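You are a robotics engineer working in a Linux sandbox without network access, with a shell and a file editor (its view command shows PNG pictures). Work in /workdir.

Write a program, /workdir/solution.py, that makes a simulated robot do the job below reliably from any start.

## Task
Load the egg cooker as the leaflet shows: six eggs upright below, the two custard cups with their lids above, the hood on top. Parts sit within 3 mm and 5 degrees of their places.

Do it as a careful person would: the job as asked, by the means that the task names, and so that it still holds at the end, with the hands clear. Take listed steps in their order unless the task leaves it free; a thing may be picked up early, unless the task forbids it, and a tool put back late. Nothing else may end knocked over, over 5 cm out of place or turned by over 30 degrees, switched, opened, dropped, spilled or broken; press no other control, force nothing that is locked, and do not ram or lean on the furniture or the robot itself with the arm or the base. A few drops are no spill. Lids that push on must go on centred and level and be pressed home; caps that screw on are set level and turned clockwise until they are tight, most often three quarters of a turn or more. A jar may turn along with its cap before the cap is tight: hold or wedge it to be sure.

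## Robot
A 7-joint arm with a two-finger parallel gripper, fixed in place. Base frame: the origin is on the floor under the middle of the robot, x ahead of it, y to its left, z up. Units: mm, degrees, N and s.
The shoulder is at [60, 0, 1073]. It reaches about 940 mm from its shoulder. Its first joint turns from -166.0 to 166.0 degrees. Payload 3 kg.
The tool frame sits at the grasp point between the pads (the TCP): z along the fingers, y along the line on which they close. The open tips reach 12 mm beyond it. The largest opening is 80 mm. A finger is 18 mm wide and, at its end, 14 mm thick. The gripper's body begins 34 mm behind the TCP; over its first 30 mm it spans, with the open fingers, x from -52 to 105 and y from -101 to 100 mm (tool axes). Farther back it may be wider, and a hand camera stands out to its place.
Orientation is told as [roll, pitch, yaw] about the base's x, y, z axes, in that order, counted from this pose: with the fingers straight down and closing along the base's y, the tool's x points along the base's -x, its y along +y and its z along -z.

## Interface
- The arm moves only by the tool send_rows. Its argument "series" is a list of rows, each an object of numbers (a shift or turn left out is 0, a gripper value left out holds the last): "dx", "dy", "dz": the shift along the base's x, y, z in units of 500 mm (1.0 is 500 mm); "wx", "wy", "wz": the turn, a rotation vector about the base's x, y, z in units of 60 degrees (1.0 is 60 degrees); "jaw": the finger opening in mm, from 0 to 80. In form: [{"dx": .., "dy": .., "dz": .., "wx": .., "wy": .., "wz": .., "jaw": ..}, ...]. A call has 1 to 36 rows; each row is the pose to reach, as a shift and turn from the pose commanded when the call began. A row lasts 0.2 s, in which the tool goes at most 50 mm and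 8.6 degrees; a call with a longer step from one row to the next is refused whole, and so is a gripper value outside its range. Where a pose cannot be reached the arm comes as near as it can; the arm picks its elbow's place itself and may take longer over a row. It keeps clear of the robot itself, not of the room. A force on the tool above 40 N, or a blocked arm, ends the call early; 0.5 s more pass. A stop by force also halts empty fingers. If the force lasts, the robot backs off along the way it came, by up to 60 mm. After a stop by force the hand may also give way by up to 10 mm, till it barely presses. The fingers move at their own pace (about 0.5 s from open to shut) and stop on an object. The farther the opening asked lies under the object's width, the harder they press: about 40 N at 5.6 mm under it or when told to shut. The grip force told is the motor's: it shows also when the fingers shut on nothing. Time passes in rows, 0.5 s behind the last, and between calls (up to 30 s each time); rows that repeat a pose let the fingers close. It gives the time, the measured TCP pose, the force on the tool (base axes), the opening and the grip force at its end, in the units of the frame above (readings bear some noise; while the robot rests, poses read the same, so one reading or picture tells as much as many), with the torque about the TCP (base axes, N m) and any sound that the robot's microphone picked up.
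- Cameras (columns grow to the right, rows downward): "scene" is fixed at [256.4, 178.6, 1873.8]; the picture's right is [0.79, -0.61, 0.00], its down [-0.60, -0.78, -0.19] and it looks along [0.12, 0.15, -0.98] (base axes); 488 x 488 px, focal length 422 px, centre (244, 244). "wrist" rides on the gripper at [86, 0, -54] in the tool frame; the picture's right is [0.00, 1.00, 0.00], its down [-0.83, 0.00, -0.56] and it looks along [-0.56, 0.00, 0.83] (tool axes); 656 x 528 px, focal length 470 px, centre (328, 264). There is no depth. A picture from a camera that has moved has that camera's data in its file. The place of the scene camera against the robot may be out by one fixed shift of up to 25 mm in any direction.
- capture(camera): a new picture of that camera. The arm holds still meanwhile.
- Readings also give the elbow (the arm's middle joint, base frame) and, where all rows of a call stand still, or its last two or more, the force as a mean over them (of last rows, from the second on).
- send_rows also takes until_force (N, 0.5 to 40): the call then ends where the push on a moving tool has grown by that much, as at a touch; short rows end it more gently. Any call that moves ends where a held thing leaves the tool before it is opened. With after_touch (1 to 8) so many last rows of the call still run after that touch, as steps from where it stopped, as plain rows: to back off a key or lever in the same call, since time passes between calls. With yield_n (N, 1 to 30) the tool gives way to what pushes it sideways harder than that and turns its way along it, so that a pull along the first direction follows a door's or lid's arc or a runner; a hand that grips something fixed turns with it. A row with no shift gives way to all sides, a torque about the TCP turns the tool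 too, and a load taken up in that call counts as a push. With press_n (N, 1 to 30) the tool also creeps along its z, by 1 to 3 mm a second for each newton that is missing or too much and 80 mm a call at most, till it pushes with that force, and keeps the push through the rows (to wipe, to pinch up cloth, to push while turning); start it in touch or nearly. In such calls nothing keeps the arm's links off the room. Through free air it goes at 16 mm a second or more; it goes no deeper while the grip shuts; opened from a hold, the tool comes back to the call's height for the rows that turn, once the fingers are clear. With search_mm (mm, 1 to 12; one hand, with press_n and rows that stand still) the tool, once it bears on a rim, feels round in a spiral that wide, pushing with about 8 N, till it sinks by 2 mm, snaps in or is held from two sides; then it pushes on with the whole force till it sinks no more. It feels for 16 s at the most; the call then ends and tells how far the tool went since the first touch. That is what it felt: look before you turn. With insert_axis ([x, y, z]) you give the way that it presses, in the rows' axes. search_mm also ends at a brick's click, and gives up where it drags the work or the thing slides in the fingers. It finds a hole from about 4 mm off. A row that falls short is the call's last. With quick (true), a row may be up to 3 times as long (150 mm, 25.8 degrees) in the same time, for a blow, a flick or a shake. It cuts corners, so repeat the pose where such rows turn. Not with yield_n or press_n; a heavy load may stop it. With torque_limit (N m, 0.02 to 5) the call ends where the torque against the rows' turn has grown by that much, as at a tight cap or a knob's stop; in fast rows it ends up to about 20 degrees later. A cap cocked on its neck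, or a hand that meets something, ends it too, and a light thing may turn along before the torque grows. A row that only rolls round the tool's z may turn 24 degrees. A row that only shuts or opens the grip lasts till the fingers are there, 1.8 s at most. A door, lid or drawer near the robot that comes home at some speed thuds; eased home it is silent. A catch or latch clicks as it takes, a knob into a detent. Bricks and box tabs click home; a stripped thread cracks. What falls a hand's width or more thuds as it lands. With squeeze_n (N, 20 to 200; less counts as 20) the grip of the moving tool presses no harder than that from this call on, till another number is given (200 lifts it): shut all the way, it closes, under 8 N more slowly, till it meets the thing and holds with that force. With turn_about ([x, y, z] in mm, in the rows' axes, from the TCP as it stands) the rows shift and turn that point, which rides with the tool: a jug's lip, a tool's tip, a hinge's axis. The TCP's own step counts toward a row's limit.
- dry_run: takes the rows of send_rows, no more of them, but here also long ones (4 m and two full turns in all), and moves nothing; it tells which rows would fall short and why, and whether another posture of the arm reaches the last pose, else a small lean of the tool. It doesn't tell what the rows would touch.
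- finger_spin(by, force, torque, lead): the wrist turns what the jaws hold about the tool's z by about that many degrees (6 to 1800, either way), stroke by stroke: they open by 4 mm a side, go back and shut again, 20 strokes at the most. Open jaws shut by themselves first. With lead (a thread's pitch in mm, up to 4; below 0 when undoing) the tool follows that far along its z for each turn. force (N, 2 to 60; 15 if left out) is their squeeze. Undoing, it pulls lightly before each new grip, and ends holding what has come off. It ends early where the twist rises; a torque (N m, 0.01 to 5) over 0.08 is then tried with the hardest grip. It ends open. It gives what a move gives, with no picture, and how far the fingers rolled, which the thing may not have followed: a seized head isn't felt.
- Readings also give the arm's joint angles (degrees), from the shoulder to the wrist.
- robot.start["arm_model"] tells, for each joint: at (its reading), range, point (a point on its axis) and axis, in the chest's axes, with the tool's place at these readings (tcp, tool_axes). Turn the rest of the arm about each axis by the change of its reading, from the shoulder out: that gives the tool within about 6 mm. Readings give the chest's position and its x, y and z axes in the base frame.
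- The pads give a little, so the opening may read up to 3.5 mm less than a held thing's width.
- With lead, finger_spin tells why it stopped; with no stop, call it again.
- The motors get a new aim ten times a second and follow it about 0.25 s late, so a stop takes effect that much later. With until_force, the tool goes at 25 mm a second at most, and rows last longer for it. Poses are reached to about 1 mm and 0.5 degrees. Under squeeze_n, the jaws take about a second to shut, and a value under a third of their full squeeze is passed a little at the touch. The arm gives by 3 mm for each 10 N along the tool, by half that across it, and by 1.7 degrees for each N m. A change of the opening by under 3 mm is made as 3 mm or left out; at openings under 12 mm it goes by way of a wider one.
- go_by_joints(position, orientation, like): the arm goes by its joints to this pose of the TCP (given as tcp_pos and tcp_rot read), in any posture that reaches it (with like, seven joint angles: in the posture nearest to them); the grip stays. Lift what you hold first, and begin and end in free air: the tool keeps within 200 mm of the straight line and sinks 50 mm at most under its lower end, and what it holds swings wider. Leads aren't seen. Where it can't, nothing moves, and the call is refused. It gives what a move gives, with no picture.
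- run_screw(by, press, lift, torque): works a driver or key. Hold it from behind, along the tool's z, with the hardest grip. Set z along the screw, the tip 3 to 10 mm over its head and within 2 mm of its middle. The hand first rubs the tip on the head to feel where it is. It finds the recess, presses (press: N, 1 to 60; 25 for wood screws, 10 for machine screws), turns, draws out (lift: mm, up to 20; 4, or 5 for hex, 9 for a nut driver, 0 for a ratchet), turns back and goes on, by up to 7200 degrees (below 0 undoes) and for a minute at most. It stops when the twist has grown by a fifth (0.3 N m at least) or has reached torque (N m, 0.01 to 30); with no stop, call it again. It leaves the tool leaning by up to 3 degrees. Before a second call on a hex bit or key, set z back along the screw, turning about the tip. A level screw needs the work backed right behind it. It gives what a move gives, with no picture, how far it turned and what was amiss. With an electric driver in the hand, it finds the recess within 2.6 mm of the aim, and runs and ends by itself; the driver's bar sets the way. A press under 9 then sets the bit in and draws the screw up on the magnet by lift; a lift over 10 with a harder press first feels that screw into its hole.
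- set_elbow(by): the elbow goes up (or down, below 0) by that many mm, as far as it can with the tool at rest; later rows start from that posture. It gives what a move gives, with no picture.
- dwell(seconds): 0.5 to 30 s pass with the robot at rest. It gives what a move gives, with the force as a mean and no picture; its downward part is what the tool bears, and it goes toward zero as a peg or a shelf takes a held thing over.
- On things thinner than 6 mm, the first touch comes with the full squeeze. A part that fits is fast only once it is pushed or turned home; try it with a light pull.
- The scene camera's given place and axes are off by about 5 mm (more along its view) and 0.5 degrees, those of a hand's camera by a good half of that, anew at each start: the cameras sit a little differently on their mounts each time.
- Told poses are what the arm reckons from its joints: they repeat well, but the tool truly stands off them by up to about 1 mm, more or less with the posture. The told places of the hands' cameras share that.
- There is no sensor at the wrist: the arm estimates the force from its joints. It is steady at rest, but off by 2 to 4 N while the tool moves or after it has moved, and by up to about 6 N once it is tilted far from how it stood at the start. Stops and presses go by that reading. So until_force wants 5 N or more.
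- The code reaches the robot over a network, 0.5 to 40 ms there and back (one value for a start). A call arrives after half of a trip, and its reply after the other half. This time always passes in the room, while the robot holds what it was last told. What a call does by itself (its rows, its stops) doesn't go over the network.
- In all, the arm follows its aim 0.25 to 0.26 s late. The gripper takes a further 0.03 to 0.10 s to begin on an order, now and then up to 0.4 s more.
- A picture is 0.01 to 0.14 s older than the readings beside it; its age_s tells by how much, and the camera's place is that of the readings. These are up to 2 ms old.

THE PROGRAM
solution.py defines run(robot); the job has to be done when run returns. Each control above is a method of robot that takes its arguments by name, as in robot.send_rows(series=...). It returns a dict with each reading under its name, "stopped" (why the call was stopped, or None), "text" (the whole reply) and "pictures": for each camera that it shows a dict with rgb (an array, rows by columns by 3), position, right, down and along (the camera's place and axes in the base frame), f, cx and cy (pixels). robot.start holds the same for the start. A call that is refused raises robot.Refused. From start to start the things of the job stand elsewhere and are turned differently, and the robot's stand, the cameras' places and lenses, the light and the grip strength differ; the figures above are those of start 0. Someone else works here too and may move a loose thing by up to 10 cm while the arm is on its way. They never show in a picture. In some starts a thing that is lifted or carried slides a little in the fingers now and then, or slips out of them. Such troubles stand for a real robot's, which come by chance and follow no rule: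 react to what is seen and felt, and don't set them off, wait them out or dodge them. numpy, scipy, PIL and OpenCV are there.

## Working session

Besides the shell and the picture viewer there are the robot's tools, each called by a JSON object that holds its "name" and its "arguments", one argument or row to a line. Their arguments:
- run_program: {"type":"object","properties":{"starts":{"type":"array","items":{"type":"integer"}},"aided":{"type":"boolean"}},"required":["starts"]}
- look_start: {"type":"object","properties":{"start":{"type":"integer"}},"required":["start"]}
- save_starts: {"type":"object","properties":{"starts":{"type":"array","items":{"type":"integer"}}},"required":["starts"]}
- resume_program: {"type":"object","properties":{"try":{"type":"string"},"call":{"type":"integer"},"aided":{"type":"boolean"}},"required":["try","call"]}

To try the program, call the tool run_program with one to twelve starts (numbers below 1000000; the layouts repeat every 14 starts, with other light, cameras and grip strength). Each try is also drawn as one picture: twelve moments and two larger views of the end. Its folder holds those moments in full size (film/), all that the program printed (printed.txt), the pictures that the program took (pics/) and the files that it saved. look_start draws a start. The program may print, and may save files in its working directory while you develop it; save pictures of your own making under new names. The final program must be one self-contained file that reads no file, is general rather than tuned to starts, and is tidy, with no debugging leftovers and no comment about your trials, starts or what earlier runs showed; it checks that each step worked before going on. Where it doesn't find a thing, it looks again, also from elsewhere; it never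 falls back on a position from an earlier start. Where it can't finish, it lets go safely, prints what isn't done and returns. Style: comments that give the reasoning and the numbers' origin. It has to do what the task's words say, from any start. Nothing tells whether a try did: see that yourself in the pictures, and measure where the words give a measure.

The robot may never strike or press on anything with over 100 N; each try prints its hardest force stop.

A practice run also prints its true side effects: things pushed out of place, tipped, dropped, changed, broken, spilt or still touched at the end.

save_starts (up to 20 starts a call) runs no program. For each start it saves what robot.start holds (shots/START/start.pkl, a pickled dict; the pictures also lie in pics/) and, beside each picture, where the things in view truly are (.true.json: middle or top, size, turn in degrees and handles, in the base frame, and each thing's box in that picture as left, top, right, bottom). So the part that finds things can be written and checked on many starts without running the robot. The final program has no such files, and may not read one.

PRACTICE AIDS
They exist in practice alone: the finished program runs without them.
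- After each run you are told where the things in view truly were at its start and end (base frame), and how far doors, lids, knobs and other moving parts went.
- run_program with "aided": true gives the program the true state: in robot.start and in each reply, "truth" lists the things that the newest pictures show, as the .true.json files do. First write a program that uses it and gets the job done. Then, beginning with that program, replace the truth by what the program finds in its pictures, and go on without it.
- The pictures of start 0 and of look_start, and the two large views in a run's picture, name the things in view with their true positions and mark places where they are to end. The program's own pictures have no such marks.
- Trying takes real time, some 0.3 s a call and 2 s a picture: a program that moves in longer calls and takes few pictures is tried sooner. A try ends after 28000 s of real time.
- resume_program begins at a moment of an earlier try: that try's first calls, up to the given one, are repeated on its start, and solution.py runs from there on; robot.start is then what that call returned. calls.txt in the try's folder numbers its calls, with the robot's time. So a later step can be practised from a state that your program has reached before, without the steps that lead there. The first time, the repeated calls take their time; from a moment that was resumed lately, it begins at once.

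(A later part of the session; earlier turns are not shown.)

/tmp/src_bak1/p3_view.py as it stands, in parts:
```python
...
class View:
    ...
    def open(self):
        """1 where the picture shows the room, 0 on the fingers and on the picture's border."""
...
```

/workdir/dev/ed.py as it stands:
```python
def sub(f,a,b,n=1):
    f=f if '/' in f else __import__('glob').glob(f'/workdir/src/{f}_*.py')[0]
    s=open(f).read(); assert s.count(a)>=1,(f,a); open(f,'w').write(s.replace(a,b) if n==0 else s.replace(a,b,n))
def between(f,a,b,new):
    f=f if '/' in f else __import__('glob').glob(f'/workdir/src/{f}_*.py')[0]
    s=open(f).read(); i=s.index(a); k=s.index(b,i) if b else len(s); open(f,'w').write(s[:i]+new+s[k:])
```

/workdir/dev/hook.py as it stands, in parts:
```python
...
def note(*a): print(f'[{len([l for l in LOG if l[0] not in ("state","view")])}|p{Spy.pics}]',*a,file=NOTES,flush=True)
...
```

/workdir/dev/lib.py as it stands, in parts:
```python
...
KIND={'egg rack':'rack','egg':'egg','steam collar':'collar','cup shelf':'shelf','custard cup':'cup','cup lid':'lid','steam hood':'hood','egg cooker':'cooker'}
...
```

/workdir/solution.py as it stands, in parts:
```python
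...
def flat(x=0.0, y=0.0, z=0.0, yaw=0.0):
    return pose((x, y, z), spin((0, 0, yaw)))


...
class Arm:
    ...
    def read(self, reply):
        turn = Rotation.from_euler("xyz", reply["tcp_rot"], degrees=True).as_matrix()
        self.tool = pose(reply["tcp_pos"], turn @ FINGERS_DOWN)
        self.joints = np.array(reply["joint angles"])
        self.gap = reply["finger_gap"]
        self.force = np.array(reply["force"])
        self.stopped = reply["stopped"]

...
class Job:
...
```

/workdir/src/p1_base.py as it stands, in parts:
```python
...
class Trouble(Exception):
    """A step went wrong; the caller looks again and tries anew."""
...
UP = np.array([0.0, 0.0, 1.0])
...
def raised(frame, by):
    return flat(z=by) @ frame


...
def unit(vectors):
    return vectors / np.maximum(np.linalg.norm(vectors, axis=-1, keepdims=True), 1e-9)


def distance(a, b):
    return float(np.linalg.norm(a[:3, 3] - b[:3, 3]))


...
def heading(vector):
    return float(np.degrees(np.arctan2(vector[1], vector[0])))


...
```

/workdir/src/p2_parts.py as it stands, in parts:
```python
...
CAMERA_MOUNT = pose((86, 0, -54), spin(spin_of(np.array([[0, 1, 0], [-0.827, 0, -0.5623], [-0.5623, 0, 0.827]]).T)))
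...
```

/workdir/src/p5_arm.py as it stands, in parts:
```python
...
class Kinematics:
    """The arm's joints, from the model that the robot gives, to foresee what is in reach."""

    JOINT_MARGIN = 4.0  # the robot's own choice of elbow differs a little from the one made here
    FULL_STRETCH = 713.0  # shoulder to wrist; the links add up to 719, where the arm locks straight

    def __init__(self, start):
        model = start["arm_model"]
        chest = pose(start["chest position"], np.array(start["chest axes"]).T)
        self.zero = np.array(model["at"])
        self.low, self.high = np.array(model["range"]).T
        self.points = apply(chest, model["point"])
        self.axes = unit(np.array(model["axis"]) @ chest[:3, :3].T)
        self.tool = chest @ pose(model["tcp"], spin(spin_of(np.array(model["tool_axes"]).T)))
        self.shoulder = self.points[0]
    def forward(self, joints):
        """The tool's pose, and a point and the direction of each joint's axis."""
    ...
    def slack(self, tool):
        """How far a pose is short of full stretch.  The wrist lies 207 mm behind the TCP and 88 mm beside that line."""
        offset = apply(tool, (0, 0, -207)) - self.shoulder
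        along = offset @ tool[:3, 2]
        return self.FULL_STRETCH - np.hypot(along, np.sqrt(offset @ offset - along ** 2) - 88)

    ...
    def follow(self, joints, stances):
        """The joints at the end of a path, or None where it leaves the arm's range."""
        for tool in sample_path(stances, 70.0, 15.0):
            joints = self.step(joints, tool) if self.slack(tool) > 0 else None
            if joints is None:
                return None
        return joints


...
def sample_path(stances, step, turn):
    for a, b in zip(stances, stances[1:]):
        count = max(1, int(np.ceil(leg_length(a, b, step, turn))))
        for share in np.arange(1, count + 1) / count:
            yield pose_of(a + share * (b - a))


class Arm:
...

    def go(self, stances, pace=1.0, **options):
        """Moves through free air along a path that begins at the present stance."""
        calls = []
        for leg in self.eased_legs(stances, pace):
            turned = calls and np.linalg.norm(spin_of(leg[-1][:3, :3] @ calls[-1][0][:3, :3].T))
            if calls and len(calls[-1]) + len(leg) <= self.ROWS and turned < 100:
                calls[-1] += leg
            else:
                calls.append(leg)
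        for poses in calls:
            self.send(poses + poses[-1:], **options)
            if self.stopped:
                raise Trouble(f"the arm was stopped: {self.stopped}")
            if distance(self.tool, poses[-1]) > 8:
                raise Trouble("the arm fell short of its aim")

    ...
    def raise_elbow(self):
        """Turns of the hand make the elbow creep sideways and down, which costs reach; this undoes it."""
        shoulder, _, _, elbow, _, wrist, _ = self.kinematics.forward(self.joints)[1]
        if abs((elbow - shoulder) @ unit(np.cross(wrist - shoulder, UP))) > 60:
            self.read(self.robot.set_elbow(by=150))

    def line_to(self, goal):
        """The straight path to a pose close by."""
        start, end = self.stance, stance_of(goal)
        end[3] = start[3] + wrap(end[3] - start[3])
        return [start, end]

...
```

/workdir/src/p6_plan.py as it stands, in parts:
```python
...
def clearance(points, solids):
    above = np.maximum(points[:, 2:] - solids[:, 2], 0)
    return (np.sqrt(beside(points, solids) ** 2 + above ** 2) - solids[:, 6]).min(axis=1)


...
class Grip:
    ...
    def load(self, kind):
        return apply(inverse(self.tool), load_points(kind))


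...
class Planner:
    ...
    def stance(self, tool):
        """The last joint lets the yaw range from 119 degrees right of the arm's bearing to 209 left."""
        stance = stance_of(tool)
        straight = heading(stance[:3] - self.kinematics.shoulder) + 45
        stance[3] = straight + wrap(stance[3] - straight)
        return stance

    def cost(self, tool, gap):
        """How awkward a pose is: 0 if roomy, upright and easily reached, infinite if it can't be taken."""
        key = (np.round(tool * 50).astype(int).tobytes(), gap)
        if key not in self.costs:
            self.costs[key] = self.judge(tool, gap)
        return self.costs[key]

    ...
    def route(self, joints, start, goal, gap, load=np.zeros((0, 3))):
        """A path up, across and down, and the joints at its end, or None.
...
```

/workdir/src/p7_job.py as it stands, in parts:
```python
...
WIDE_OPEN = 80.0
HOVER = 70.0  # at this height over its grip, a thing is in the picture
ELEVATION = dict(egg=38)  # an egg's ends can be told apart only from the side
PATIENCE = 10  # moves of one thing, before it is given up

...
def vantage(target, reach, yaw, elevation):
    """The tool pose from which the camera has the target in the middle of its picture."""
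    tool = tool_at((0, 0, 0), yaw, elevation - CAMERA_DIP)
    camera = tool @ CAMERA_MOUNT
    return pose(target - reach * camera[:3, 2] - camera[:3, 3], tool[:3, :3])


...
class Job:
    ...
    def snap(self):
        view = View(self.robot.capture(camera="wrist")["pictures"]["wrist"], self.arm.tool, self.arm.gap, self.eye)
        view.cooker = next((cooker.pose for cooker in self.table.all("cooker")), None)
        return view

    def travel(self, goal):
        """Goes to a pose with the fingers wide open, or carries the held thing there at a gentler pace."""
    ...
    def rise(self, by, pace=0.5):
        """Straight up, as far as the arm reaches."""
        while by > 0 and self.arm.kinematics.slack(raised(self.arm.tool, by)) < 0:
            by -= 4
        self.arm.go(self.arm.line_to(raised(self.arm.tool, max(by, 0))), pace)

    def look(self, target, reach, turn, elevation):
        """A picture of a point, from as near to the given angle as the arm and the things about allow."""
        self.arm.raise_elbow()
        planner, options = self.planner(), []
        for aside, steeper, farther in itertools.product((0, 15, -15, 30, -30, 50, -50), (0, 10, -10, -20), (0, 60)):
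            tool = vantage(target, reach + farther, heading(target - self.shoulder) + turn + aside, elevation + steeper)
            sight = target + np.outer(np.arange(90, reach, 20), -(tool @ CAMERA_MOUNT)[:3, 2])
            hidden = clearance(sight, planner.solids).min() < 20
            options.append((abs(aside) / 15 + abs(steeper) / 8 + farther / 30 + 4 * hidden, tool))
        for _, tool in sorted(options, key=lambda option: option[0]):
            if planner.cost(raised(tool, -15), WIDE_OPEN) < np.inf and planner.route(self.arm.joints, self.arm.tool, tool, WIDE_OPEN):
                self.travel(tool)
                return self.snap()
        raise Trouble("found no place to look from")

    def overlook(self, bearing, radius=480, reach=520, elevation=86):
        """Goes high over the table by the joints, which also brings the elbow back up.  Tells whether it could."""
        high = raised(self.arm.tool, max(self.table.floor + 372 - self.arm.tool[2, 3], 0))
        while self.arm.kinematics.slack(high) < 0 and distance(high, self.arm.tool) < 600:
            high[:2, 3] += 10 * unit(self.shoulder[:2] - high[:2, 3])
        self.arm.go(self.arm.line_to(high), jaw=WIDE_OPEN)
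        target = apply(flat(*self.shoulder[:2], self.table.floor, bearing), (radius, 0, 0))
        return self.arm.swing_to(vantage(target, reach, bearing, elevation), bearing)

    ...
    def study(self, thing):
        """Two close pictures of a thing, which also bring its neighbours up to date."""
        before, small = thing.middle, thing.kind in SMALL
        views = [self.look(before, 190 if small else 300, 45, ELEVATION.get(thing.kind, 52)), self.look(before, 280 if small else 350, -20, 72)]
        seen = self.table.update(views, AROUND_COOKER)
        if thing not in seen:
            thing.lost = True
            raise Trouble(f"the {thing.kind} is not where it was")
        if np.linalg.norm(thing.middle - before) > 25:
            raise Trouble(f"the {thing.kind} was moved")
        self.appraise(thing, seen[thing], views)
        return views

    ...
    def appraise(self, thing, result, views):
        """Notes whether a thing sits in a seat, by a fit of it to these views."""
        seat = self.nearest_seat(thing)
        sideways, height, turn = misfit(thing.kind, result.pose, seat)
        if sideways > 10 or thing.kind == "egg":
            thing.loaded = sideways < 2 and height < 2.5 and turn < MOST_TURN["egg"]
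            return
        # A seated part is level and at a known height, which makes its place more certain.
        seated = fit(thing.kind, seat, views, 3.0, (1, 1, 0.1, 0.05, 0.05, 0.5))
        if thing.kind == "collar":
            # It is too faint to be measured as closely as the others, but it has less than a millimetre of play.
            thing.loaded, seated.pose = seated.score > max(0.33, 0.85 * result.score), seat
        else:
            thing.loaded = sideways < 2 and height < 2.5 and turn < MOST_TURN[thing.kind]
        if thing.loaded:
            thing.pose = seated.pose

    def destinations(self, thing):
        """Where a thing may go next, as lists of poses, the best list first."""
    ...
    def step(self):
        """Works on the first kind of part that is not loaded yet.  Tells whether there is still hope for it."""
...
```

```bash
cd /workdir && ls runs/017_start173 && cat runs/017_start173/printed.txt && cat > dev/m1.py <<'E'
from lib import *
# things that moved between the first sighting and a later one while not yet worked on
for d in sorted(glob.glob('/workdir/runs/01[3-7]_start*')):
    f=d+'/log.pkl'
    if not os.path.exists(f): continue
    L=pickle.load(open(f,'rb'))['log']
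    V=[l[2] for l in L if l[0]=='view' and l[2].get('truth')]
    names={}
    for v in V:
        for t in v['truth']:
            if t['name'] not in KIND or t['name']=='egg cooker': names.setdefault(t['name'],[]).append(t.get('centre',t.get('top')))
    mv={n:np.ptp(np.array(p),axis=0).round() for n,p in names.items() if p[0] is not None}
    notes=[x.strip()[:70] for x in open(d+'/notes.txt') if 'moved' in x or 'not where it was' in x and 'set down' not in x]
    print(os.path.basename(d),{k:v.max() for k,v in mv.items()},notes)
E
cd dev && python m1.py | cut -c1-260
```

```text
calls.txt
film
film.png
log.pkl
notes.txt
pics
printed.txt
solution.py
the arm was stopped: stopped in row 6: the held thing left the tool; the commanded pose is now the measured one
the cooker is loaded
013_start1 {'black work board': np.float64(0.0), 'egg cooker': np.float64(0.0)} ['[103|p25] TROUBLE in study the shelf was moved']
014_start12 {'egg cooker': np.float64(0.0), 'black work board': np.float64(0.0), 'egg cooker leaflet': np.float64(0.0)} []
014_start2 {'egg cooker': np.float64(0.0), 'egg cooker leaflet': np.float64(0.0), 'black work board': np.float64(0.0)} ['[370|p106] TROUBLE in study the collar is not where it was']
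014_start3 {'egg cooker': np.float64(1.0), 'black work board': np.float64(0.0), 'egg cooker leaflet': np.float64(0.0)} []
015_start12 {'egg cooker': np.float64(0.0), 'black work board': np.float64(0.0), 'egg cooker leaflet': np.float64(0.0)} []
015_start145 {'egg cooker': np.float64(0.0), 'black work board': np.float64(0.0), 'egg cooker leaflet': np.float64(0.0)} []
015_start146 {'egg cooker': np.float64(0.0), 'egg cooker leaflet': np.float64(0.0), 'black work board': np.float64(0.0)} []
015_start148 {'egg cooker': np.float64(0.0), 'black work board': np.float64(0.0), 'egg cooker leaflet': np.float64(0.0)} []
015_start2 {'egg cooker': np.float64(0.0), 'egg cooker leaflet': np.float64(0.0), 'black work board': np.float64(0.0)} []
015_start3 {'egg cooker': np.float64(0.0), 'black work board': np.float64(0.0), 'egg cooker leaflet': np.float64(0.0)} []
016_start141 {'egg cooker': np.float64(0.0), 'egg cooker leaflet': np.float64(0.0), 'black work board': np.float64(0.0)} []
016_start144 {'egg cooker': np.float64(0.0), 'black work board': np.float64(1.0), 'egg cooker leaflet': np.float64(0.0)} []
016_start147 {'egg cooker': np.float64(0.0), 'black work board': np.float64(0.0), 'egg cooker leaflet': np.float64(0.0)} []
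016_start149 {'egg cooker': np.float64(0.0), 'black work board': np.float64(0.0), 'egg cooker leaflet': np.float64(0.0)} []
016_start150 {'egg cooker': np.float64(0.0), 'black work board': np.float64(0.0)} []
016_start153 {'egg cooker': np.float64(0.0), 'black work board': np.float64(1.0), 'egg cooker leaflet': np.float64(0.0)} []
016_start156 {'egg cooker leaflet': np.float64(0.0), 'egg cooker': np.float64(0.0), 'black work board': np.float64(0.0)} []
016_start157 {'egg cooker': np.float64(0.0), 'black work board': np.float64(0.0), 'egg cooker leaflet': np.float64(0.0)} []
017_start167 {'egg cooker': np.float64(0.0), 'black work board': np.float64(1.0), 'egg cooker leaflet': np.float64(0.0)} []
017_start168 {'egg cooker': np.float64(1.0), 'black work board': np.float64(0.0), 'egg cooker leaflet': np.float64(0.0)} ['[290|p79] TROUBLE in pick the shelf was moved', '[297|p81] TROUBLE in study the shelf was moved']
017_start170 {'egg cooker': np.float64(0.0), 'black work board': np.float64(0.0), 'egg cooker leaflet': np.float64(0.0)} []
017_start171 {'egg cooker': np.float64(0.0), 'black work board': np.float64(0.0), 'egg cooker leaflet': np.float64(0.0)} ['[142|p44] TROUBLE in pick the egg was moved']
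017_start173 {'egg cooker': np.float64(0.0), 'black work board': np.float64(0.0), 'egg cooker leaflet': np.float64(0.0)} []
017_start174 {'egg cooker': np.float64(0.0), 'egg cooker leaflet': np.float64(0.0), 'black work board': np.float64(0.0)} []
017_start175 {'egg cooker': np.float64(1.0), 'egg cooker leaflet': np.float64(0.0), 'black work board': np.float64(0.0)} []
017_start177 {'egg cooker': np.float64(0.0), 'black work board': np.float64(0.0), 'egg cooker leaflet': np.float64(0.0)} []
017_start179 {'egg cooker': np.float64(0.0), 'black work board': np.float64(1.0), 'egg cooker leaflet': np.float64(0.0)} ['[267|p74] TROUBLE in pick the cup was moved', '[294|p81] TROUBLE in study the cup was moved']
017_start180 {'egg cooker': np.float64(0.0), 'black work board': np.float64(0.0), 'egg cooker leaflet': np.float64(0.0)} ['[117|p38] TROUBLE in study the egg was moved']
```

```bash
cd /workdir && cat > dev/e20.py <<'E'
from ed import *
sub('p5','''    FULL_STRETCH = 713.0  # shoulder to wrist; the links add up to 719, where the arm locks straight
''','''    FULL_STRETCH = 713.0  # shoulder to wrist; the links add up to 719, where the arm locks straight
    FLIPPED = 100.0  # with the fifth joint turned farther, the wrist bends backward, where it has little range
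''')
sub('p5','''        """The joints at the end of a path, or None where it leaves the arm's range."""
        for tool in sample_path(stances, 70.0, 15.0):
            joints = self.step(joints, tool) if self.slack(tool) > 0 else None
            if joints is None:
                return None
''','''        """The joints at the end of a path, or None where it leaves the arm's range or flips the wrist."""
        most = max(self.FLIPPED, abs(joints[4]) + 20)
        for tool in sample_path(stances, 70.0, 15.0):
            joints = self.step(joints, tool) if self.slack(tool) > 0 else None
            if joints is None or abs(joints[4]) > most:
                return None
''')
sub('p5','''    def go(self, stances, pace=1.0, **options):
        """Moves through free air along a path that begins at the present stance."""
''','''    def go(self, stances, pace=1.0, within=8.0, **options):
        """Moves through free air along a path that begins at the present stance, to `within` mm of its end."""
''')
sub('p5','distance(self.tool, poses[-1]) > 8:','distance(self.tool, poses[-1]) > within:')
sub('p5','''        """Turns of the hand make the elbow creep sideways and down, which costs reach; this undoes it."""
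        shoulder, _, _, elbow, _, wrist, _ = self.kinematics.forward(self.joints)[1]
        if abs((elbow - shoulder) @ unit(np.cross(wrist - shoulder, UP))) > 60:
''','''        """Turns of the hand make the elbow creep sideways and down, which costs reach; this undoes it.

        It waits while the wrist is nearly straight, as that would make the wrist flip.
        """
        shoulder, _, _, elbow, _, wrist, _ = self.kinematics.forward(self.joints)[1]
        if abs((elbow - shoulder) @ unit(np.cross(wrist - shoulder, UP))) > 60 and self.joints[5] > 15:
''')
sub('p7','''ELEVATION = dict(egg=38)  # an egg's ends can be told apart only from the side
''','')
sub('p7','ELEVATION.get(thing.kind, 52)','52',0)
sub('p7','''        self.arm.go(self.arm.line_to(raised(self.arm.tool, max(by, 0))), pace)
''','''        self.arm.go(self.arm.line_to(raised(self.arm.tool, max(by, 0))), pace, within=np.inf)
''')
sub('p7','''        self.arm.go(self.arm.line_to(high), jaw=WIDE_OPEN)
''','''        self.arm.go(self.arm.line_to(high), within=np.inf, jaw=WIDE_OPEN)
''')
between('p7','    def look(self','    def overlook(','''    def freshen_posture(self):
        if abs(self.arm.joints[4]) > Kinematics.FLIPPED:
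            self.overlook(heading(self.arm.tool[:3, 3] - self.shoulder))
        self.arm.raise_elbow()

    def look(self, target, reach, turn, elevation):
        """A picture of a point, from as near to the given angle as the arm and the things about allow."""
        self.freshen_posture()
        planner, options, bearing = self.planner(), [], heading(target - self.shoulder)
        for aside, steeper, farther in itertools.product((0, 15, -15, 30, -30, 50, -50), (0, 10, -10, -20), (0, 60)):
            tool = vantage(target, reach + farther, bearing + turn + aside, elevation + steeper)
            sight = target + np.outer(np.arange(90, reach, 20), -(tool @ CAMERA_MOUNT)[:3, 2])
            hidden = clearance(sight, planner.solids).min() < 20
            options.append((abs(aside) / 15 + abs(steeper) / 8 + farther / 30 + 4 * hidden, tool))
        for afresh in (False, True):
            if afresh:  # the arm's present posture may be what bars the way
                self.overlook(bearing)
            for _, tool in sorted(options, key=lambda option: option[0]):
                roomy = planner.cost(raised(tool, -15), WIDE_OPEN) < np.inf
                if roomy and planner.route(self.arm.joints, self.arm.tool, tool, WIDE_OPEN):
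                    self.travel(tool)
                    return self.snap()
        raise Trouble("found no place to look from")

''')
sub('p7','''        self.arm.raise_elbow()
        plan = self.plan(thing, self.destinations(thing))''','''        self.freshen_posture()
        plan = self.plan(thing, self.destinations(thing))''')
sub('p7','max(0.33, 0.85 * result.score)','max(0.33, 0.78 * result.score)')
E
cd dev && python e20.py && cd .. && grep -n "no place to look" runs/01[5-7]*/notes.txt | grep -v start170 | head; grep -n -B3 -A6 "no place to look" runs/017_start177/notes.txt | cut -c1-200
```

```text
runs/016_start149/notes.txt:42:[216|p62] TROUBLE in study found no place to look from
runs/017_start177/notes.txt:49:[242|p69] TROUBLE in study found no place to look from
46-[235|p66]  check egg False off [ 1.1  0.8 -0.2] 3.4 true-est [-0.3 -1.  -0.9] tilt 2/3.4 | free 0.67  
47-[240|p68]  check egg True off [ 0.7  0.3 -0.3] 1.9 true-est [-0.1 -0.4 -0.8] tilt 2/1.9 | free 0.74  
48-[240|p68] study egg [516.1 558.5 813.2] tilt 2 true-est [-0.1 -0.4 -0.8] tilt 2/1.9
49:[242|p69] TROUBLE in study found no place to look from
50-[249|p71] study collar [247.3 837.3 798.4] tilt 0 true-est [ 0.6  0.7 -0.9] tilt 0/0.3 dyaw 0.2
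51-[254|p72]  pick sc 0.53/217 0.56/229 0.59/114 stance [154.8  -0.2 -10.3] gap 8.8/9.0 q3 16
52-[258|p72]  drop off-seat [ 0.5  0.3 -2. ] stance [135.1  -0.1 -10.2] force [ 0.2 -0.4  2.6] gap 8.8
53-[265|p74]  check collar True off [ 0.2 -1.3  2.1] 1.3 true-est [ 1.   1.1 -3. ] tilt 0/1.3 dyaw -0.7 | free 0.51 seated 0.47 true-est [ 0.8 -0.3 -0.8] tilt 0/0.0 dyaw -0.1
54-[269|p76] study shelf [380.2 423.2 752.3] tilt 0 true-est [-0.2 -0.2 -0.3] tilt 0/0.2 dyaw -0.0
55-[274|p77]  pick sc 0.90/131 0.92/189 0.95/140 stance [44.7 -0.1  0.2] gap 27.6/28.0 q3 8
```

```bash
cd /workdir && cat dev/mk.sh && cat > dev/fault.py <<'E'

# ---- fault injection: the first placing of each kind is off
_put=Job.put; DONE=set(); RNG=[None]
def put(j,seats,closed_at):
    k=j.held[0].kind
    if RNG[0] is None: RNG[0]=np.random.default_rng(int(abs(j.arm.tool[0,3]*1000)))
    r=RNG[0]
    if k not in DONE:
        DONE.add(k); a=r.uniform(0,360); m=r.uniform(2,7); yaw=r.uniform(-3,3)
        e=flat(m*np.cos(np.radians(a)),m*np.sin(np.radians(a)),0,yaw); closed_at=e@closed_at
        note('FAULT',k,e[:2,3],'%.1f'%yaw)
    return _put(j,seats,closed_at)
Job.put=put
E
cat dev/hook.py dev/fault.py > dev/hookf.py && sh dev/mk.sh dev/hookf.py && python -c "import ast;ast.parse(open('solution.py').read())"
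```

```text
cd /workdir; cat src/p*.py "$@" > solution.py; python -m py_compile solution.py && echo built
built
```

{"name": "run_program", "arguments": {
  "starts": [200,201,202,203,204,205],
  "aided": true
}}

```text
start 200: the program ran to its end; ended at 201 s after 121 calls; force stops 0; side effects: none; picture: runs/018_start200/film.png
truly, at the start (base frame, mm): egg rack middle [204.0, 550.0, 769.0], turned -45.0 degrees; egg middle [741.0, -25.0, 762.0], turned 178.0 degrees; egg middle [627.0, 163.0, 782.0], turned -45.0 degrees; egg middle [627.0, 76.0, 782.0], turned -45.0 degrees; egg middle [695.0, 243.0, 776.0], turned -125.0 degrees; egg middle [518.0, 141.0, 776.0], turned 113.0 degrees; egg middle [715.0, 76.0, 782.0], turned -45.0 degrees; steam collar middle [319.0, 757.0, 778.0], turned -43.0 degrees; cup shelf middle [416.0, 317.0, 766.0], turned -45.0 degrees; custard cup middle [426.0, 554.0, 768.0], turned -45.0 degrees; cup lid middle [344.0, 474.0, 761.0], turned -55.0 degrees; custard cup middle [732.0, 343.0, 768.0], turned 140.0 degrees; cup lid middle [557.0, 232.0, 761.0], turned -45.0 degrees; steam hood middle [858.0, 161.0, 792.0], turned 92.0 degrees; egg cooker middle [526.0, 427.0, 778.0], turned -45.0 degrees; black work board middle [486.0, 387.0, 752.0], turned -45.0 degrees
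truly, at the end (base frame, mm): egg rack middle [532.0, 427.0, 818.0], turned -44.0 degrees; egg middle [741.0, -25.0, 762.0], turned 178.0 degrees; egg middle [627.0, 163.0, 782.0], turned -45.0 degrees; egg middle [627.0, 76.0, 782.0], turned -45.0 degrees; egg middle [695.0, 243.0, 776.0], turned -125.0 degrees; egg middle [518.0, 141.0, 776.0], turned 113.0 degrees; egg middle [715.0, 76.0, 782.0], turned -45.0 degrees; steam collar middle [319.0, 757.0, 778.0], turned -43.0 degrees; cup shelf middle [416.0, 317.0, 766.0], turned -45.0 degrees; custard cup middle [426.0, 554.0, 768.0], turned -45.0 degrees; cup lid middle [344.0, 474.0, 761.0], turned -55.0 degrees; custard cup middle [732.0, 343.0, 768.0], turned 140.0 degrees; cup lid middle [557.0, 232.0, 761.0], turned -45.0 degrees; steam hood middle [858.0, 161.0, 792.0], turned 92.0 degrees
the rack is not where it was
not loaded: rack, egg, collar, shelf, cup, lid, hood

start 201: the program ran to its end; ended at 1043 s after 460 calls; force stops 0; side effects: none; picture: runs/018_start201/film.png
truly, at the start (base frame, mm): egg rack middle [239.0, 585.0, 769.0], turned -45.0 degrees; egg middle [619.0, 155.0, 781.0], turned -45.0 degrees; egg middle [663.0, 199.0, 781.0], turned -45.0 degrees; egg middle [663.0, 111.0, 781.0], turned -45.0 degrees; egg middle [706.0, 155.0, 781.0], turned -45.0 degrees; egg middle [706.0, 67.0, 781.0], turned -45.0 degrees; egg middle [661.0, 312.0, 776.0], turned 36.0 degrees; steam collar middle [367.0, 743.0, 779.0], turned -112.0 degrees; cup shelf middle [451.0, 352.0, 766.0], turned -45.0 degrees; custard cup middle [424.0, 581.0, 768.0], turned -154.0 degrees; cup lid middle [321.0, 450.0, 761.0], turned -3.0 degrees; custard cup middle [855.0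, 146.0, 768.0], turned -42.0 degrees; cup lid middle [559.0, 239.0, 761.0], turned 57.0 degrees; steam hood middle [829.0, 291.0, 793.0], turned 47.0 degrees
truly, at the end (base frame, mm): egg rack middle [564.0, 466.0, 815.0], turned -45.0 degrees; egg middle [586.0, 400.0, 814.0], turned 43.0 degrees; egg middle [499.0, 488.0, 814.0], turned 151.0 degrees; egg middle [542.0, 444.0, 813.0], turned 120.0 degrees; steam collar middle [564.0, 466.0, 831.0], turned -45.0 degrees; cup shelf middle [564.0, 466.0, 869.0], turned -45.0 degrees; custard cup middle [527.0, 503.0, 875.0], turned -45.0 degrees; cup lid middle [600.0, 430.0, 902.0], turned -115.0 degrees; custard cup middle [599.0, 429.0, 875.0], turned -29.0 degrees; cup lid middle [527.0, 503.0, 902.0], turned 85.0 degrees; steam hood middle [564.0, 466.0, 900.0], turned 135.0 degrees
the collar is not where it was set down
the fingers missed the lid
the cooker is loaded

start 202: the program ran to its end; ended at 1054 s after 472 calls; force stops 0; side effects: none; picture: runs/018_start202/film.png
truly, at the start (base frame, mm): egg rack middle [168.0, 515.0, 769.0], turned -45.0 degrees; egg middle [548.0, 84.0, 781.0], turned -45.0 degrees; egg middle [479.0, 110.0, 776.0], turned 178.0 degrees; egg middle [592.0, 40.0, 781.0], turned -45.0 degrees; egg middle [636.0, 84.0, 781.0], turned -45.0 degrees; egg middle [636.0, -4.0, 781.0], turned -45.0 degrees; egg middle [721.0, -57.0, 762.0], turned -166.0 degrees; steam collar middle [289.0, 635.0, 779.0], turned -45.0 degrees; cup shelf middle [380.0, 281.0, 766.0], turned -45.0 degrees; custard cup middle [391.0, 518.0, 768.0], turned -45.0 degrees; cup lid middle [264.0, 400.0, 761.0], turned -27.0 degrees; custard cup middle [619.0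, 274.0, 768.0], turned 129.0 degrees; cup lid middle [552.0, 210.0, 761.0], turned -51.0 degrees; steam hood middle [798.0, 193.0, 793.0], turned 9.0 degrees; black work board middle [451.0, 352.0, 752.0], turned -45.0 degrees; egg cooker middle [491.0, 392.0, 778.0], turned -45.0 degrees
truly, at the end (base frame, mm): egg rack middle [493.0, 394.0, 815.0], turned -45.0 degrees; egg middle [515.0, 328.0, 814.0], turned -104.0 degrees; steam collar middle [492.0, 395.0, 831.0], turned -45.0 degrees; cup shelf middle [493.0, 394.0, 869.0], turned -45.0 degrees; custard cup middle [529.0, 358.0, 875.0], turned -85.0 degrees; cup lid middle [455.0, 430.0, 902.0], turned -57.0 degrees; custard cup middle [456.0, 430.0, 875.0], turned 94.0 degrees; cup lid middle [529.0, 357.0, 902.0], turned -49.0 degrees; steam hood middle [492.0, 395.0, 900.0], turned 135.0 degrees; egg cooker middle [491.0, 392.0, 778.0], turned -45.0 degrees; black work board middle [451.0, 352.0, 752.0], turned -45.0 degrees
the fingers missed the cup
the cup was moved
the cooker is loaded

start 203: the program ran to its end; ended at 979 s after 437 calls; force stops 0; side effects: none; picture: runs/018_start203/film.png
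truly, at the start (base frame, mm): egg rack middle [133.0, 479.0, 769.0], turned -45.0 degrees; egg middle [652.0, 189.0, 776.0], turned -12.0 degrees; egg middle [669.0, -116.0, 762.0], turned 55.0 degrees; egg middle [556.0, 5.0, 781.0], turned -45.0 degrees; egg middle [600.0, 49.0, 781.0], turned -45.0 degrees; egg middle [600.0, -39.0, 781.0], turned -45.0 degrees; egg middle [644.0, 5.0, 781.0], turned -45.0 degrees; steam collar middle [238.0, 660.0, 779.0], turned 5.0 degrees; cup shelf middle [345.0, 246.0, 766.0], turned -45.0 degrees; custard cup middle [402.0, 525.0, 768.0], turned 156.0 degrees; cup lid middle [295.0, 432.0, 761.0], turned -147.0 degrees; custard cup middle [545.0, 197.0, 768.0], turned 49.0 degrees; cup lid middle [426.0, 106.0, 761.0], turned 26.0 degrees; steam hood middle [780.0, 138.0, 792.0], turned -138.0 degrees; black work board middle [416.0, 317.0, 752.0], turned -45.0 degrees; egg cooker middle [455.0, 356.0, 778.0], turned -45.0 degrees
truly, at the end (base frame, mm): egg rack middle [458.0, 358.0, 815.0], turned -45.0 degrees; egg middle [480.0, 293.0, 814.0], turned 5.0 degrees; steam collar middle [458.0, 359.0, 831.0], turned -45.0 degrees; cup shelf middle [459.0, 360.0, 869.0], turned -45.0 degrees; custard cup middle [496.0, 324.0, 875.0], turned 177.0 degrees; cup lid middle [496.0, 324.0, 902.0], turned -57.0 degrees; custard cup middle [422.0, 395.0, 875.0], turned 33.0 degrees; cup lid middle [421.0, 395.0, 902.0], turned -1.0 degrees; steam hood middle [459.0, 359.0, 900.0], turned -45.0 degrees; egg cooker middle [455.0, 356.0, 778.0], turned -45.0 degrees; black work board middle [416.0, 317.0, 752.0], turned -45.0 degrees
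the cooker is loaded

start 204: the program ran to its end; ended at 1078 s after 481 calls; force stops 0; side effects: none; picture: runs/018_start204/film.png
truly, at the start (base frame, mm): egg rack middle [133.0, 621.0, 769.0], turned -45.0 degrees; egg middle [513.0, 190.0, 782.0], turned -45.0 degrees; egg middle [650.0, 4.0, 762.0], turned 36.0 degrees; egg middle [556.0, 146.0, 782.0], turned -45.0 degrees; egg middle [724.0, 96.0, 762.0], turned -139.0 degrees; egg middle [600.0, 103.0, 782.0], turned -45.0 degrees; egg middle [529.0, 304.0, 776.0], turned -162.0 degrees; steam collar middle [219.0, 813.0, 779.0], turned 116.0 degrees; cup shelf middle [345.0, 387.0, 766.0], turned -45.0 degrees; custard cup middle [368.0, 638.0, 768.0], turned 102.0 degrees; cup lid middle [286.0, 540.0, 761.0], turned 45.0 degrees; custard cup middle [582.0, 398.0, 768.0], turned -45.0 degrees; cup lid middle [474.0, 251.0, 761.0], turned 28.0 degrees; steam hood middle [763.0, 325.0, 793.0], turned -88.0 degrees; black work board middle [416.0, 458.0, 752.0], turned -45.0 degrees
truly, at the end (base frame, mm): egg rack middle [458.0, 500.0, 815.0], turned -46.0 degrees; egg middle [437.0, 566.0, 814.0], turned -26.0 degrees; egg middle [480.0, 434.0, 815.0], turned -76.0 degrees; egg middle [436.0, 479.0, 814.0], turned -108.0 degrees; egg middle [393.0, 523.0, 815.0], turned -135.0 degrees; steam collar middle [458.0, 501.0, 831.0], turned 135.0 degrees; cup shelf middle [460.0, 501.0, 869.0], turned -45.0 degrees; custard cup middle [423.0, 538.0, 875.0], turned 88.0 degrees; cup lid middle [423.0, 537.0, 902.0], turned 104.0 degrees; custard cup middle [497.0, 464.0, 875.0], turned -91.0 degrees; cup lid middle [496.0, 463.0, 902.0], turned 96.0 degrees; steam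 hood middle [458.0, 500.0, 900.0], turned -45.0 degrees; egg cooker middle [455.0, 498.0, 778.0], turned -45.0 degrees; black work board middle [416.0, 458.0, 752.0], turned -45.0 degrees
the fingers missed the cup
the cup was moved
the cooker is loaded

start 205: the program ran to its end; ended at 1076 s after 479 calls; force stops 0; side effects: none; picture: runs/018_start205/film.png
truly, at the start (base frame, mm): egg rack middle [137.0, 665.0, 769.0], turned -42.0 degrees; egg middle [548.0, 226.0, 782.0], turned -45.0 degrees; egg middle [592.0, 269.0, 782.0], turned -45.0 degrees; egg middle [664.0, 375.0, 776.0], turned -45.0 degrees; egg middle [569.0, 372.0, 776.0], turned -99.0 degrees; egg middle [636.0, 138.0, 782.0], turned -45.0 degrees; egg middle [749.0, 94.0, 762.0], turned 27.0 degrees; steam collar middle [248.0, 838.0, 779.0], turned 155.0 degrees; cup shelf middle [380.0, 423.0, 766.0], turned -45.0 degrees; custard cup middle [400.0, 716.0, 768.0], turned -7.0 degrees; cup lid middle [232.0, 501.0, 761.0], turned 158.0 degrees; custard cup middle [647.0, 450.0, 768.0], turned 134.0 degrees; cup lid middle [467.0, 247.0, 761.0], turned -135.0 degrees; steam hood middle [834.0, 321.0, 792.0], turned -176.0 degrees; black work board middle [451.0, 494.0, 752.0], turned -45.0 degrees; egg cooker middle [491.0, 533.0, 778.0], turned -45.0 degrees
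truly, at the end (base frame, mm): egg rack middle [494.0, 537.0, 815.0], turned -45.0 degrees; egg middle [472.0, 603.0, 813.0], turned -30.0 degrees; egg middle [515.0, 471.0, 813.0], turned -30.0 degrees; egg middle [472.0, 515.0, 813.0], turned 180.0 degrees; egg middle [428.0, 559.0, 813.0], turned 120.0 degrees; steam collar middle [494.0, 536.0, 831.0], turned 135.0 degrees; cup shelf middle [493.0, 536.0, 869.0], turned -45.0 degrees; custard cup middle [530.0, 500.0, 875.0], turned 82.0 degrees; cup lid middle [456.0, 574.0, 902.0], turned 127.0 degrees; custard cup middle [456.0, 574.0, 875.0], turned 50.0 degrees; cup lid middle [530.0, 499.0, 902.0], turned -125.0 degrees; steam hood middle [493.0, 536.0, 900.0], turned -45.0 degrees
the arm was stopped: stopped in row 6: the held thing left the tool; the commanded pose is now the measured one
the cooker is loaded
```

```bash
cd /workdir && for s in 200 201 202 203 204 205; do echo == $s; grep -A4 -e FAULT runs/018_start$s/notes.txt | grep -v -e "^--" -e "] study" -e "pick sc" | sed 's/stance.*gap/gap/; s/; the commande.* \[\([0-9]\)/ [\1/' | cut -c1-150; done; tail -8 runs/018_start200/notes.txt | cut -c1-200
```

```text
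== 200
[44|p19] FAULT rack [-5.2 -0.3] 2.1
[48|p19]  drop off-seat [ 4.7 -2.6  4.7] gap 5.5
[55|p21]  check rack False off [ 3.7 -3.2  2.3] 1.8 true-est [-0.2 -0.2 -0.1] tilt 2/1.7 dyaw 0.3 | free 0.67 seated 0.39 
[59|p23] TROUBLE in study the rack is not where it was
[119|p51] SEARCH rack missing ['rack']
== 201
[43|p19] FAULT rack [ 4.7 -2.9] 1.0
[47|p19]  drop off-seat [-1.3  5.6  6.3] gap 27.5
[53|p21]  check rack False off [-1.2  5.9  5.2] 0.7 true-est [ 0.3 -0.1 -0.6] tilt 0/0.4 dyaw 0.3 | free 0.82 seated 0.09 
[57|p23]  check rack False off [-1.4  5.8  5.5] 0.7 true-est [ 0.5  0.  -0.9] tilt 0/0.2 dyaw 0.3 | free 0.75 seated 0.05 
[83|p29] FAULT egg [1.5 1.8] -2.3
[87|p29]  drop off-seat [-0.2  1.6  0.5] gap 41.5
[93|p31]  check egg True off [-0.3  1.1 -1.4] 1.9 true-est [ 0.  -0.8 -0.9] tilt 2/1.9 | free 0.95  
[228|p66] FAULT collar [ 1.1 -4.9] -2.7
[232|p66]  drop off-seat [3.  4.2 6.7] gap 9.0
[239|p68] TROUBLE in inspect the collar is not where it was set down
[246|p70] SEARCH collar missing []
[250|p72]  check collar False off [2.9 2.3 6.6] 3.3 true-est [ 0.   0.3 -0.5] tilt 4/3.2 dyaw -0.3 | free 0.51 seated 0.19 
[276|p78] FAULT shelf [-0.3  2.4] -0.9
[280|p78]  drop off-seat [-1.3 -1.8 10.3] gap 27.8
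[286|p80]  check shelf False off [-2.3 -0.6  5.4] 5.2 true-est [ 0.3 -0.6 -0.8] tilt 5/5.3 dyaw 0.5 | free 0.71 seated 0.28 
[290|p82]  check shelf False off [-1.9 -0.5  5.4] 5.3 true-est [-0.  -0.7 -0.7] tilt 5/5.3 dyaw 0.4 | free 0.85 seated 0.33 
[316|p88] FAULT cup [-2.3 -0.1] -1.1
[320|p88]  drop off-seat [-1.9 -1.1 -0.5] gap 55.5
[326|p90]  check cup True off [-1.8 -0.2 -0.3] 0.6 true-est [-0.1  0.1 -1. ] tilt 0/0.6 | free 0.63 seated 0.59 true-est [-0.1  0.1 -1.3] tilt 0/0.1
[355|p98] FAULT lid [5.4 2.5] 1.3
[359|p98]  drop off-seat [ 6.1 -0.6  5.7] gap 14.5
[365|p100]  check lid False off [ 4.5 -0.2  2.8] 11.5 true-est [-0.3  0.3 -1. ] tilt 12/11.4 | free 0.54 seated 0.25 
[375|p103] TROUBLE in pick the fingers missed the lid
[426|p116] FAULT hood [3.1 1.2] -2.4
[430|p116]  drop off-seat [-2.7  1.5  7.4] gap 13.8
[437|p118]  check hood False off [-3.4  1.3  6.5] 2.5 true-est [ 1.3 -0.3 -0.4] tilt 0/0.3 dyaw 0.6 | free 0.67 seated 0.21 
[441|p120]  check hood False off [-3.1  1.1  7. ] 2.5 true-est [ 0.9 -0.1 -0.9] tilt 0/0.3 dyaw 0.6 | free 0.68 seated 0.24 
== 202
[42|p19] FAULT rack [3.9 2.2] 0.7
[46|p19]  drop off-seat [-4.1  1.6  5.3] gap 27.7
[53|p21]  check rack False off [-2.2  2.4  2.3] 1.8 true-est [ 0.7  0.7 -0.7] tilt 2/1.9 dyaw 0.5 | free 0.63 seated 0.37 
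[57|p23]  check rack False off [-1.9  2.7  2. ] 2.0 true-est [ 0.4  0.5 -0.4] tilt 2/2.0 dyaw 0.5 | free 0.63 seated 0.46 
[83|p29] FAULT egg [ 5.2 -3.2] 0.7
[87|p29]  drop off-seat [-2.  -4.5  6.1] gap 41.7
[93|p31]  check egg True off [ 0.1  0.3 -2.2] 2.3 true-est [-0.2 -0.3 -1. ] tilt 2/2.3 | free 0.95  
[242|p69] FAULT collar [-2.  2.] 0.7
[246|p69]  drop off-seat [-0.2 -2.9  8.2] gap 9.0
[253|p71]  check collar False off [-0.1 -1.1  4.4] 3.8 true-est [ 0.7  0.7 -2.3] tilt 3/3.9 dyaw 0.7 | free 0.49 seated 0.32 
[257|p73]  check collar False off [ 0.2 -1.2  4.6] 3.4 true-est [ 0.4  0.7 -2.5] tilt 3/3.5 dyaw 0.4 | free 0.44 seated 0.34 
[283|p79] FAULT shelf [1.6 2.2] -2.3
[287|p79]  drop off-seat [-2.6 -0.1 11.3] gap 27.7
[293|p81]  check shelf False off [-2.7  0.2 11.1] 2.4 true-est [ 0.5  0.4 -0.5] tilt 0/0.2 dyaw 0.4 | free 0.62 seated 0.10 
[297|p83]  check shelf False off [-3.  -0.  11.7] 2.4 true-est [ 0.8  0.7 -1. ] tilt 0/0.2 dyaw 0.4 | free 0.73 seated 0.12 
[337|p92] FAULT cup [0.3 2.1] -2.4
[341|p92]  drop off-seat [1.7 1.6 0.2] gap 55.8
[347|p94]  check cup False off [ 1.4  1.8 -0.3] 0.6 true-est [ 0.1 -0.3 -1. ] tilt 0/0.6 | free 0.63 seated 0.61 
[351|p96] TROUBLE in study the cup was moved
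[358|p98]  check cup False off [ 1.4  2.  -0.2] 0.7 true-est [ 0.1 -0.4 -1.1] tilt 0/0.8 | free 0.63 seated 0.62 
[401|p109] FAULT lid [0.9 2.3] -2.7
[405|p109]  drop off-seat [ 0.3  2.6 -0.1] gap 14.8
[411|p111]  check lid False off [0.1 2.4 0.1] 1.3 true-est [ 0.2 -0.7 -1.4] tilt 0/1.4 | free 0.72 seated 0.64 
[458|p124] FAULT hood [ 2.1 -0.5] -0.9
[463|p124]  drop off-seat [-0.9  1.7 -2.3] gap 14.0
[470|p126]  check hood True off [-1.2  1.3 -1.4] 0.5 true-est [ 0.7 -0.1 -0.4] tilt 0/0.3 dyaw 0.4 | free 0.73 seated 0.60 true-est [ 1.1  0.4 -1.7] t
[472|p126] cpu 73 MB 256 undone [] clock [1052.1]
== 203
[42|p19] FAULT rack [-2.9 -4.2] 0.3
[46|p19]  drop off-seat [5.7 1.2 4.9] gap 5.5
[53|p21]  check rack False off [5.5 1.  5.1] 0.4 true-est [ 0.7 -0.5 -0.6] tilt 0/0.1 dyaw -0.4 | free 0.80 seated 0.05 
[57|p23]  check rack False off [5.6 0.9 4.8] 0.4 true-est [ 0.6 -0.4 -0.4] tilt 0/0.1 dyaw -0.5 | free 0.71 seated 0.03 
[83|p29] FAULT egg [-2.5  1.8] 0.0
[87|p29]  drop off-seat [ 0.7  1.5 -0.2] gap 41.3
[93|p31]  check egg False off [ 0.6  2.1 -0.7] 1.2 true-est [ 0.  -0.1 -1.6] tilt 1/1.2 | free 0.95  
[225|p66] FAULT collar [-3.1 -4.9] 2.4
[229|p66]  drop off-seat [-5.1 -1.2  7.2] gap 9.0
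[236|p68]  check collar False off [-3.1 -1.8  6.7] 3.4 true-est [ 1.3  0.4 -1.8] tilt 3/3.4 dyaw -0.3 | free 0.48 seated 0.27 
[240|p70]  check collar False off [-3.2 -2.3  7.4] 3.0 true-est [ 1.4  0.9 -2.4] tilt 3/3.1 dyaw 0.1 | free 0.45 seated 0.30 
[266|p76] FAULT shelf [3.  0.6] 1.8
[270|p76]  drop off-seat [-2.8  1.7 11.1] gap 27.7
[276|p78]  check shelf False off [-2.6  2.1 11.3] 1.8 true-est [ 0.8 -0.7 -0.8] tilt 0/0.1 dyaw 0.2 | free 0.66 seated 0.06 
[280|p80]  check shelf False off [-2.6  2.2 11.5] 1.7 true-est [ 0.8 -0.8 -1. ] tilt 0/0.1 dyaw 0.2 | free 0.77 seated 0.07 
[306|p86] FAULT cup [-5.  -3.3] 1.9
[310|p86]  drop off-seat [-4.3 -4.4  6.2] gap 55.8
[316|p88]  check cup True off [ 0.8  1.2 -0.4] 0.5 true-est [ 0.6  0.  -1.2] tilt 0/0.6 | free 0.60 seated 0.58 true-est [ 0.8  0.1 -1.5] tilt 0/0.1
[345|p96] FAULT lid [-3.9  4.6] -2.5
[349|p96]  drop off-seat [-5.5  2.4  6.1] gap 14.4
[355|p98]  check lid False off [-4.2  1.7  5.3] 9.5 true-est [ 0.2 -0.7 -3.6] tilt 15/9.6 | free 0.51 seated 0.18 
[403|p111] FAULT hood [-3.5  0.9] -0.2
[407|p111]  drop off-seat [ 2.1 -2.7  5.4] gap 13.7
[414|p113]  check hood False off [ 1.1 -2.9  2.5] 2.4 true-est [ 0.4 -0.   0.5] tilt 2/2.4 dyaw 0.2 | free 0.82 seated 0.44 
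[418|p115]  check hood False off [ 1.2 -3.2  2.6] 2.4 true-est [0.3 0.3 0.4] tilt 2/2.5 dyaw 0.2 | free 0.74 seated 0.46 
== 204
[42|p19] FAULT rack [-3.7  1.2] 1.5
[46|p19]  drop off-seat [ 1.7 -3.1  5.6] gap 27.7
[52|p21]  check rack False off [-1.4 -1.6  2.3] 2.7 true-est [-0.9  1.1  0.1] tilt 3/2.7 dyaw 0.1 | free 0.69 seated 0.31 
[56|p23]  check rack False off [-1.4 -1.5  1.8] 2.7 true-est [-0.9  1.   0.6] tilt 3/2.7 dyaw 0.1 | free 0.62 seated 0.37 
[83|p29] FAULT egg [ 2.9 -2.3] -1.7
[87|p29]  drop off-seat [-2.   1.5  1.2] gap 41.0
[94|p31]  check egg True off [-0.9  0.6 -0.3] 1.5 true-est [-0.8  0.6 -1.1] tilt 1/1.6 | free 0.94  
[250|p71] FAULT collar [-2.7 -1.9] 2.4
[254|p71]  drop off-seat [ 4.2 -0.   6.5] gap 9.0
[261|p73]  check collar False off [ 1.8 -0.1  5.4] 2.4 true-est [-0.2  1.1  0.5] tilt 3/2.4 dyaw -0.1 | free 0.48 seated 0.20 
[265|p75]  check collar False off [2.1 0.1 5.2] 2.9 true-est [-0.8  1.1  0.6] tilt 3/2.9 dyaw 0.1 | free 0.46 seated 0.17 
[291|p81] FAULT shelf [1.7 2.2] -1.1
[295|p81]  drop off-seat [-1.8 -0.   4.9] gap 27.7
[301|p83]  check shelf False off [-3.2 -1.3  5.4] 5.3 true-est [-0.4  0.3  0.1] tilt 5/5.3 dyaw -0.1 | free 0.71 seated 0.23 
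[305|p85]  check shelf False off [-3.  -1.4  5.5] 5.3 true-est [-0.6  0.4 -0. ] tilt 5/5.3 dyaw -0.0 | free 0.85 seated 0.33 
[345|p94] FAULT cup [-2.9 -3.1] -1.1
[349|p94]  drop off-seat [-4.4  0.2  5.6] gap 55.4
[355|p96]  check cup True off [0.6 0.3 0. ] 0.7 true-est [-0.2  1.1 -0.7] tilt 0/0.7 | free 0.62 seated 0.59 true-est [-0.2  1.1 -0.6] tilt 0/0.1
[359|p98] TROUBLE in study the cup was moved
[390|p106] FAULT lid [ 3.9 -0.1] -1.1
[394|p106]  drop off-seat [ 3.6  1.8 -0.8] gap 14.4
[400|p108]  check lid False off [ 3.2  0.9 -0.5] 1.5 true-est [ 0.7  1.3 -0.1] tilt 0/1.5 | free 0.68 seated 0.64 
[447|p121] FAULT hood [1.9 4.7] -2.4
[451|p121]  drop off-seat [-4.4 -2.   6.4] gap 14.0
[458|p123]  check hood False off [-0.6  1.1  2.4] 3.5 true-est [-0.4  0.4  1.5] tilt 4/3.5 dyaw 0.0 | free 0.64 seated 0.29 
[462|p125]  check hood False off [-0.2  1.1  2.6] 3.7 true-est [-0.8  0.5  1.3] tilt 4/3.7 dyaw 0.1 | free 0.73 seated 0.33 
== 205
[43|p19] FAULT rack [ 1.1 -3.7] -1.6
[47|p19]  drop off-seat [3.  2.5 4.8] gap 5.8
[54|p21]  check rack False off [1.9 2.2 2.1] 3.1 true-est [-0.1 -0.1 -1.8] tilt 3/3.1 dyaw -0.1 | free 0.68 seated 0.36 
[58|p23]  check rack False off [2.4 2.  1.7] 3.0 true-est [-0.7  0.2 -1.4] tilt 3/2.9 dyaw -0.0 | free 0.69 seated 0.40 
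[85|p29] FAULT egg [0.5 4.1] -2.5
[89|p29]  drop off-seat [1.4 3.7 3.4] gap 42.0
[95|p31]  check egg True off [ 0.7  1.5 -2. ] 0.2 true-est [-0.2 -0.  -2.4] tilt 0/0.2 | free 0.92  
[227|p64] FAULT collar [2.7 3.5] 1.9
[231|p64]  drop off-seat [-3.9 -0.6  7.1] gap 9.0
[238|p66]  check collar False off [-2.1 -1.2  4.9] 2.7 true-est [ 0.   1.7 -2.1] tilt 3/2.7 dyaw 0.4 | free 0.51 seated 0.31 
[242|p68]  check collar False off [-2.5 -0.2  5.4] 2.0 true-est [ 0.2  0.8 -2.6] tilt 3/2.0 dyaw 0.6 | free 0.50 seated 0.31 
[268|p74] FAULT shelf [-4.7 -0.7] -0.3
[272|p74]  drop off-seat [ 3.8 -2.5  9. ] gap 27.8
[278|p76]  check shelf False off [ 3.8 -2.7  4.9] 3.6 true-est [-0.1  0.5 -1.6] tilt 4/3.7 dyaw -0.2 | free 0.76 seated 0.14 
[282|p78]  check shelf False off [ 4.1 -3.2  5.5] 3.7 true-est [-0.3  1.  -2.1] tilt 4/3.8 dyaw -0.2 | free 0.80 seated 0.21 
[308|p84] FAULT cup [-3.5  0.8] -2.2
[312|p84]  drop off-seat [-0.5 -3.2 -0.1] gap 55.4
[319|p86]  check cup False off [-0.6 -3.1 -0.7] 0.2 true-est [-0.6  0.1 -1.9] tilt 0/0.3 | free 0.64 seated 0.62 
[367|p99] FAULT lid [-3.8 -1.7] -1.4
[368|p99]   STOP: stopped in row 6: the held thing left the tool [1.6, -0.4, 0.3] gap 0.0
[368|p99] TROUBLE in put the arm was stopped: stopped in row 6: the held thing left the tool; the commanded pose is now the measured one
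[376|p101] SEARCH lid missing []
[423|p114] FAULT hood [ 0.7 -3.3] 1.0
[428|p114]  drop off-seat [2.1 2.8 6.2] gap 13.9
[435|p116]  check hood False off [-0.3 -1.8  2.3] 3.4 true-est [-0.2  1.  -1.4] tilt 4/3.3 dyaw 0.5 | free 0.69 seated 0.38 
[439|p118]  check hood False off [ 0.1 -1.9  2.4] 3.5 true-est [-0.6  1.1 -1.5] tilt 4/3.5 dyaw 0.6 | free 0.67 seated 0.43 
[39|p18] study rack [203.4 550.5 752.6] tilt 0 true-est [ 0.6 -0.5 -0.6] tilt 0/0.1 dyaw 0.0
[44|p19]  pick sc 0.94/178 0.93/209 0.96/151 stance [134.7  -0.   -0.2] gap 5.5/6.0 q3 26
[44|p19] FAULT rack [-5.2 -0.3] 2.1
[48|p19]  drop off-seat [ 4.7 -2.6  4.7] stance [137.   -0.3  -0. ] force [-1.1 -0.4  0.9] gap 5.5
[55|p21]  check rack False off [ 3.7 -3.2  2.3] 1.8 true-est [-0.2 -0.2 -0.1] tilt 2/1.7 dyaw 0.3 | free 0.67 seated 0.39 
[59|p23] TROUBLE in study the rack is not where it was
[119|p51] SEARCH rack missing ['rack']
[121|p51] cpu 50 MB 321 undone ['rack', 'egg', 'collar', 'shelf', 'cup', 'lid', 'hood'] clock [199.9]
```

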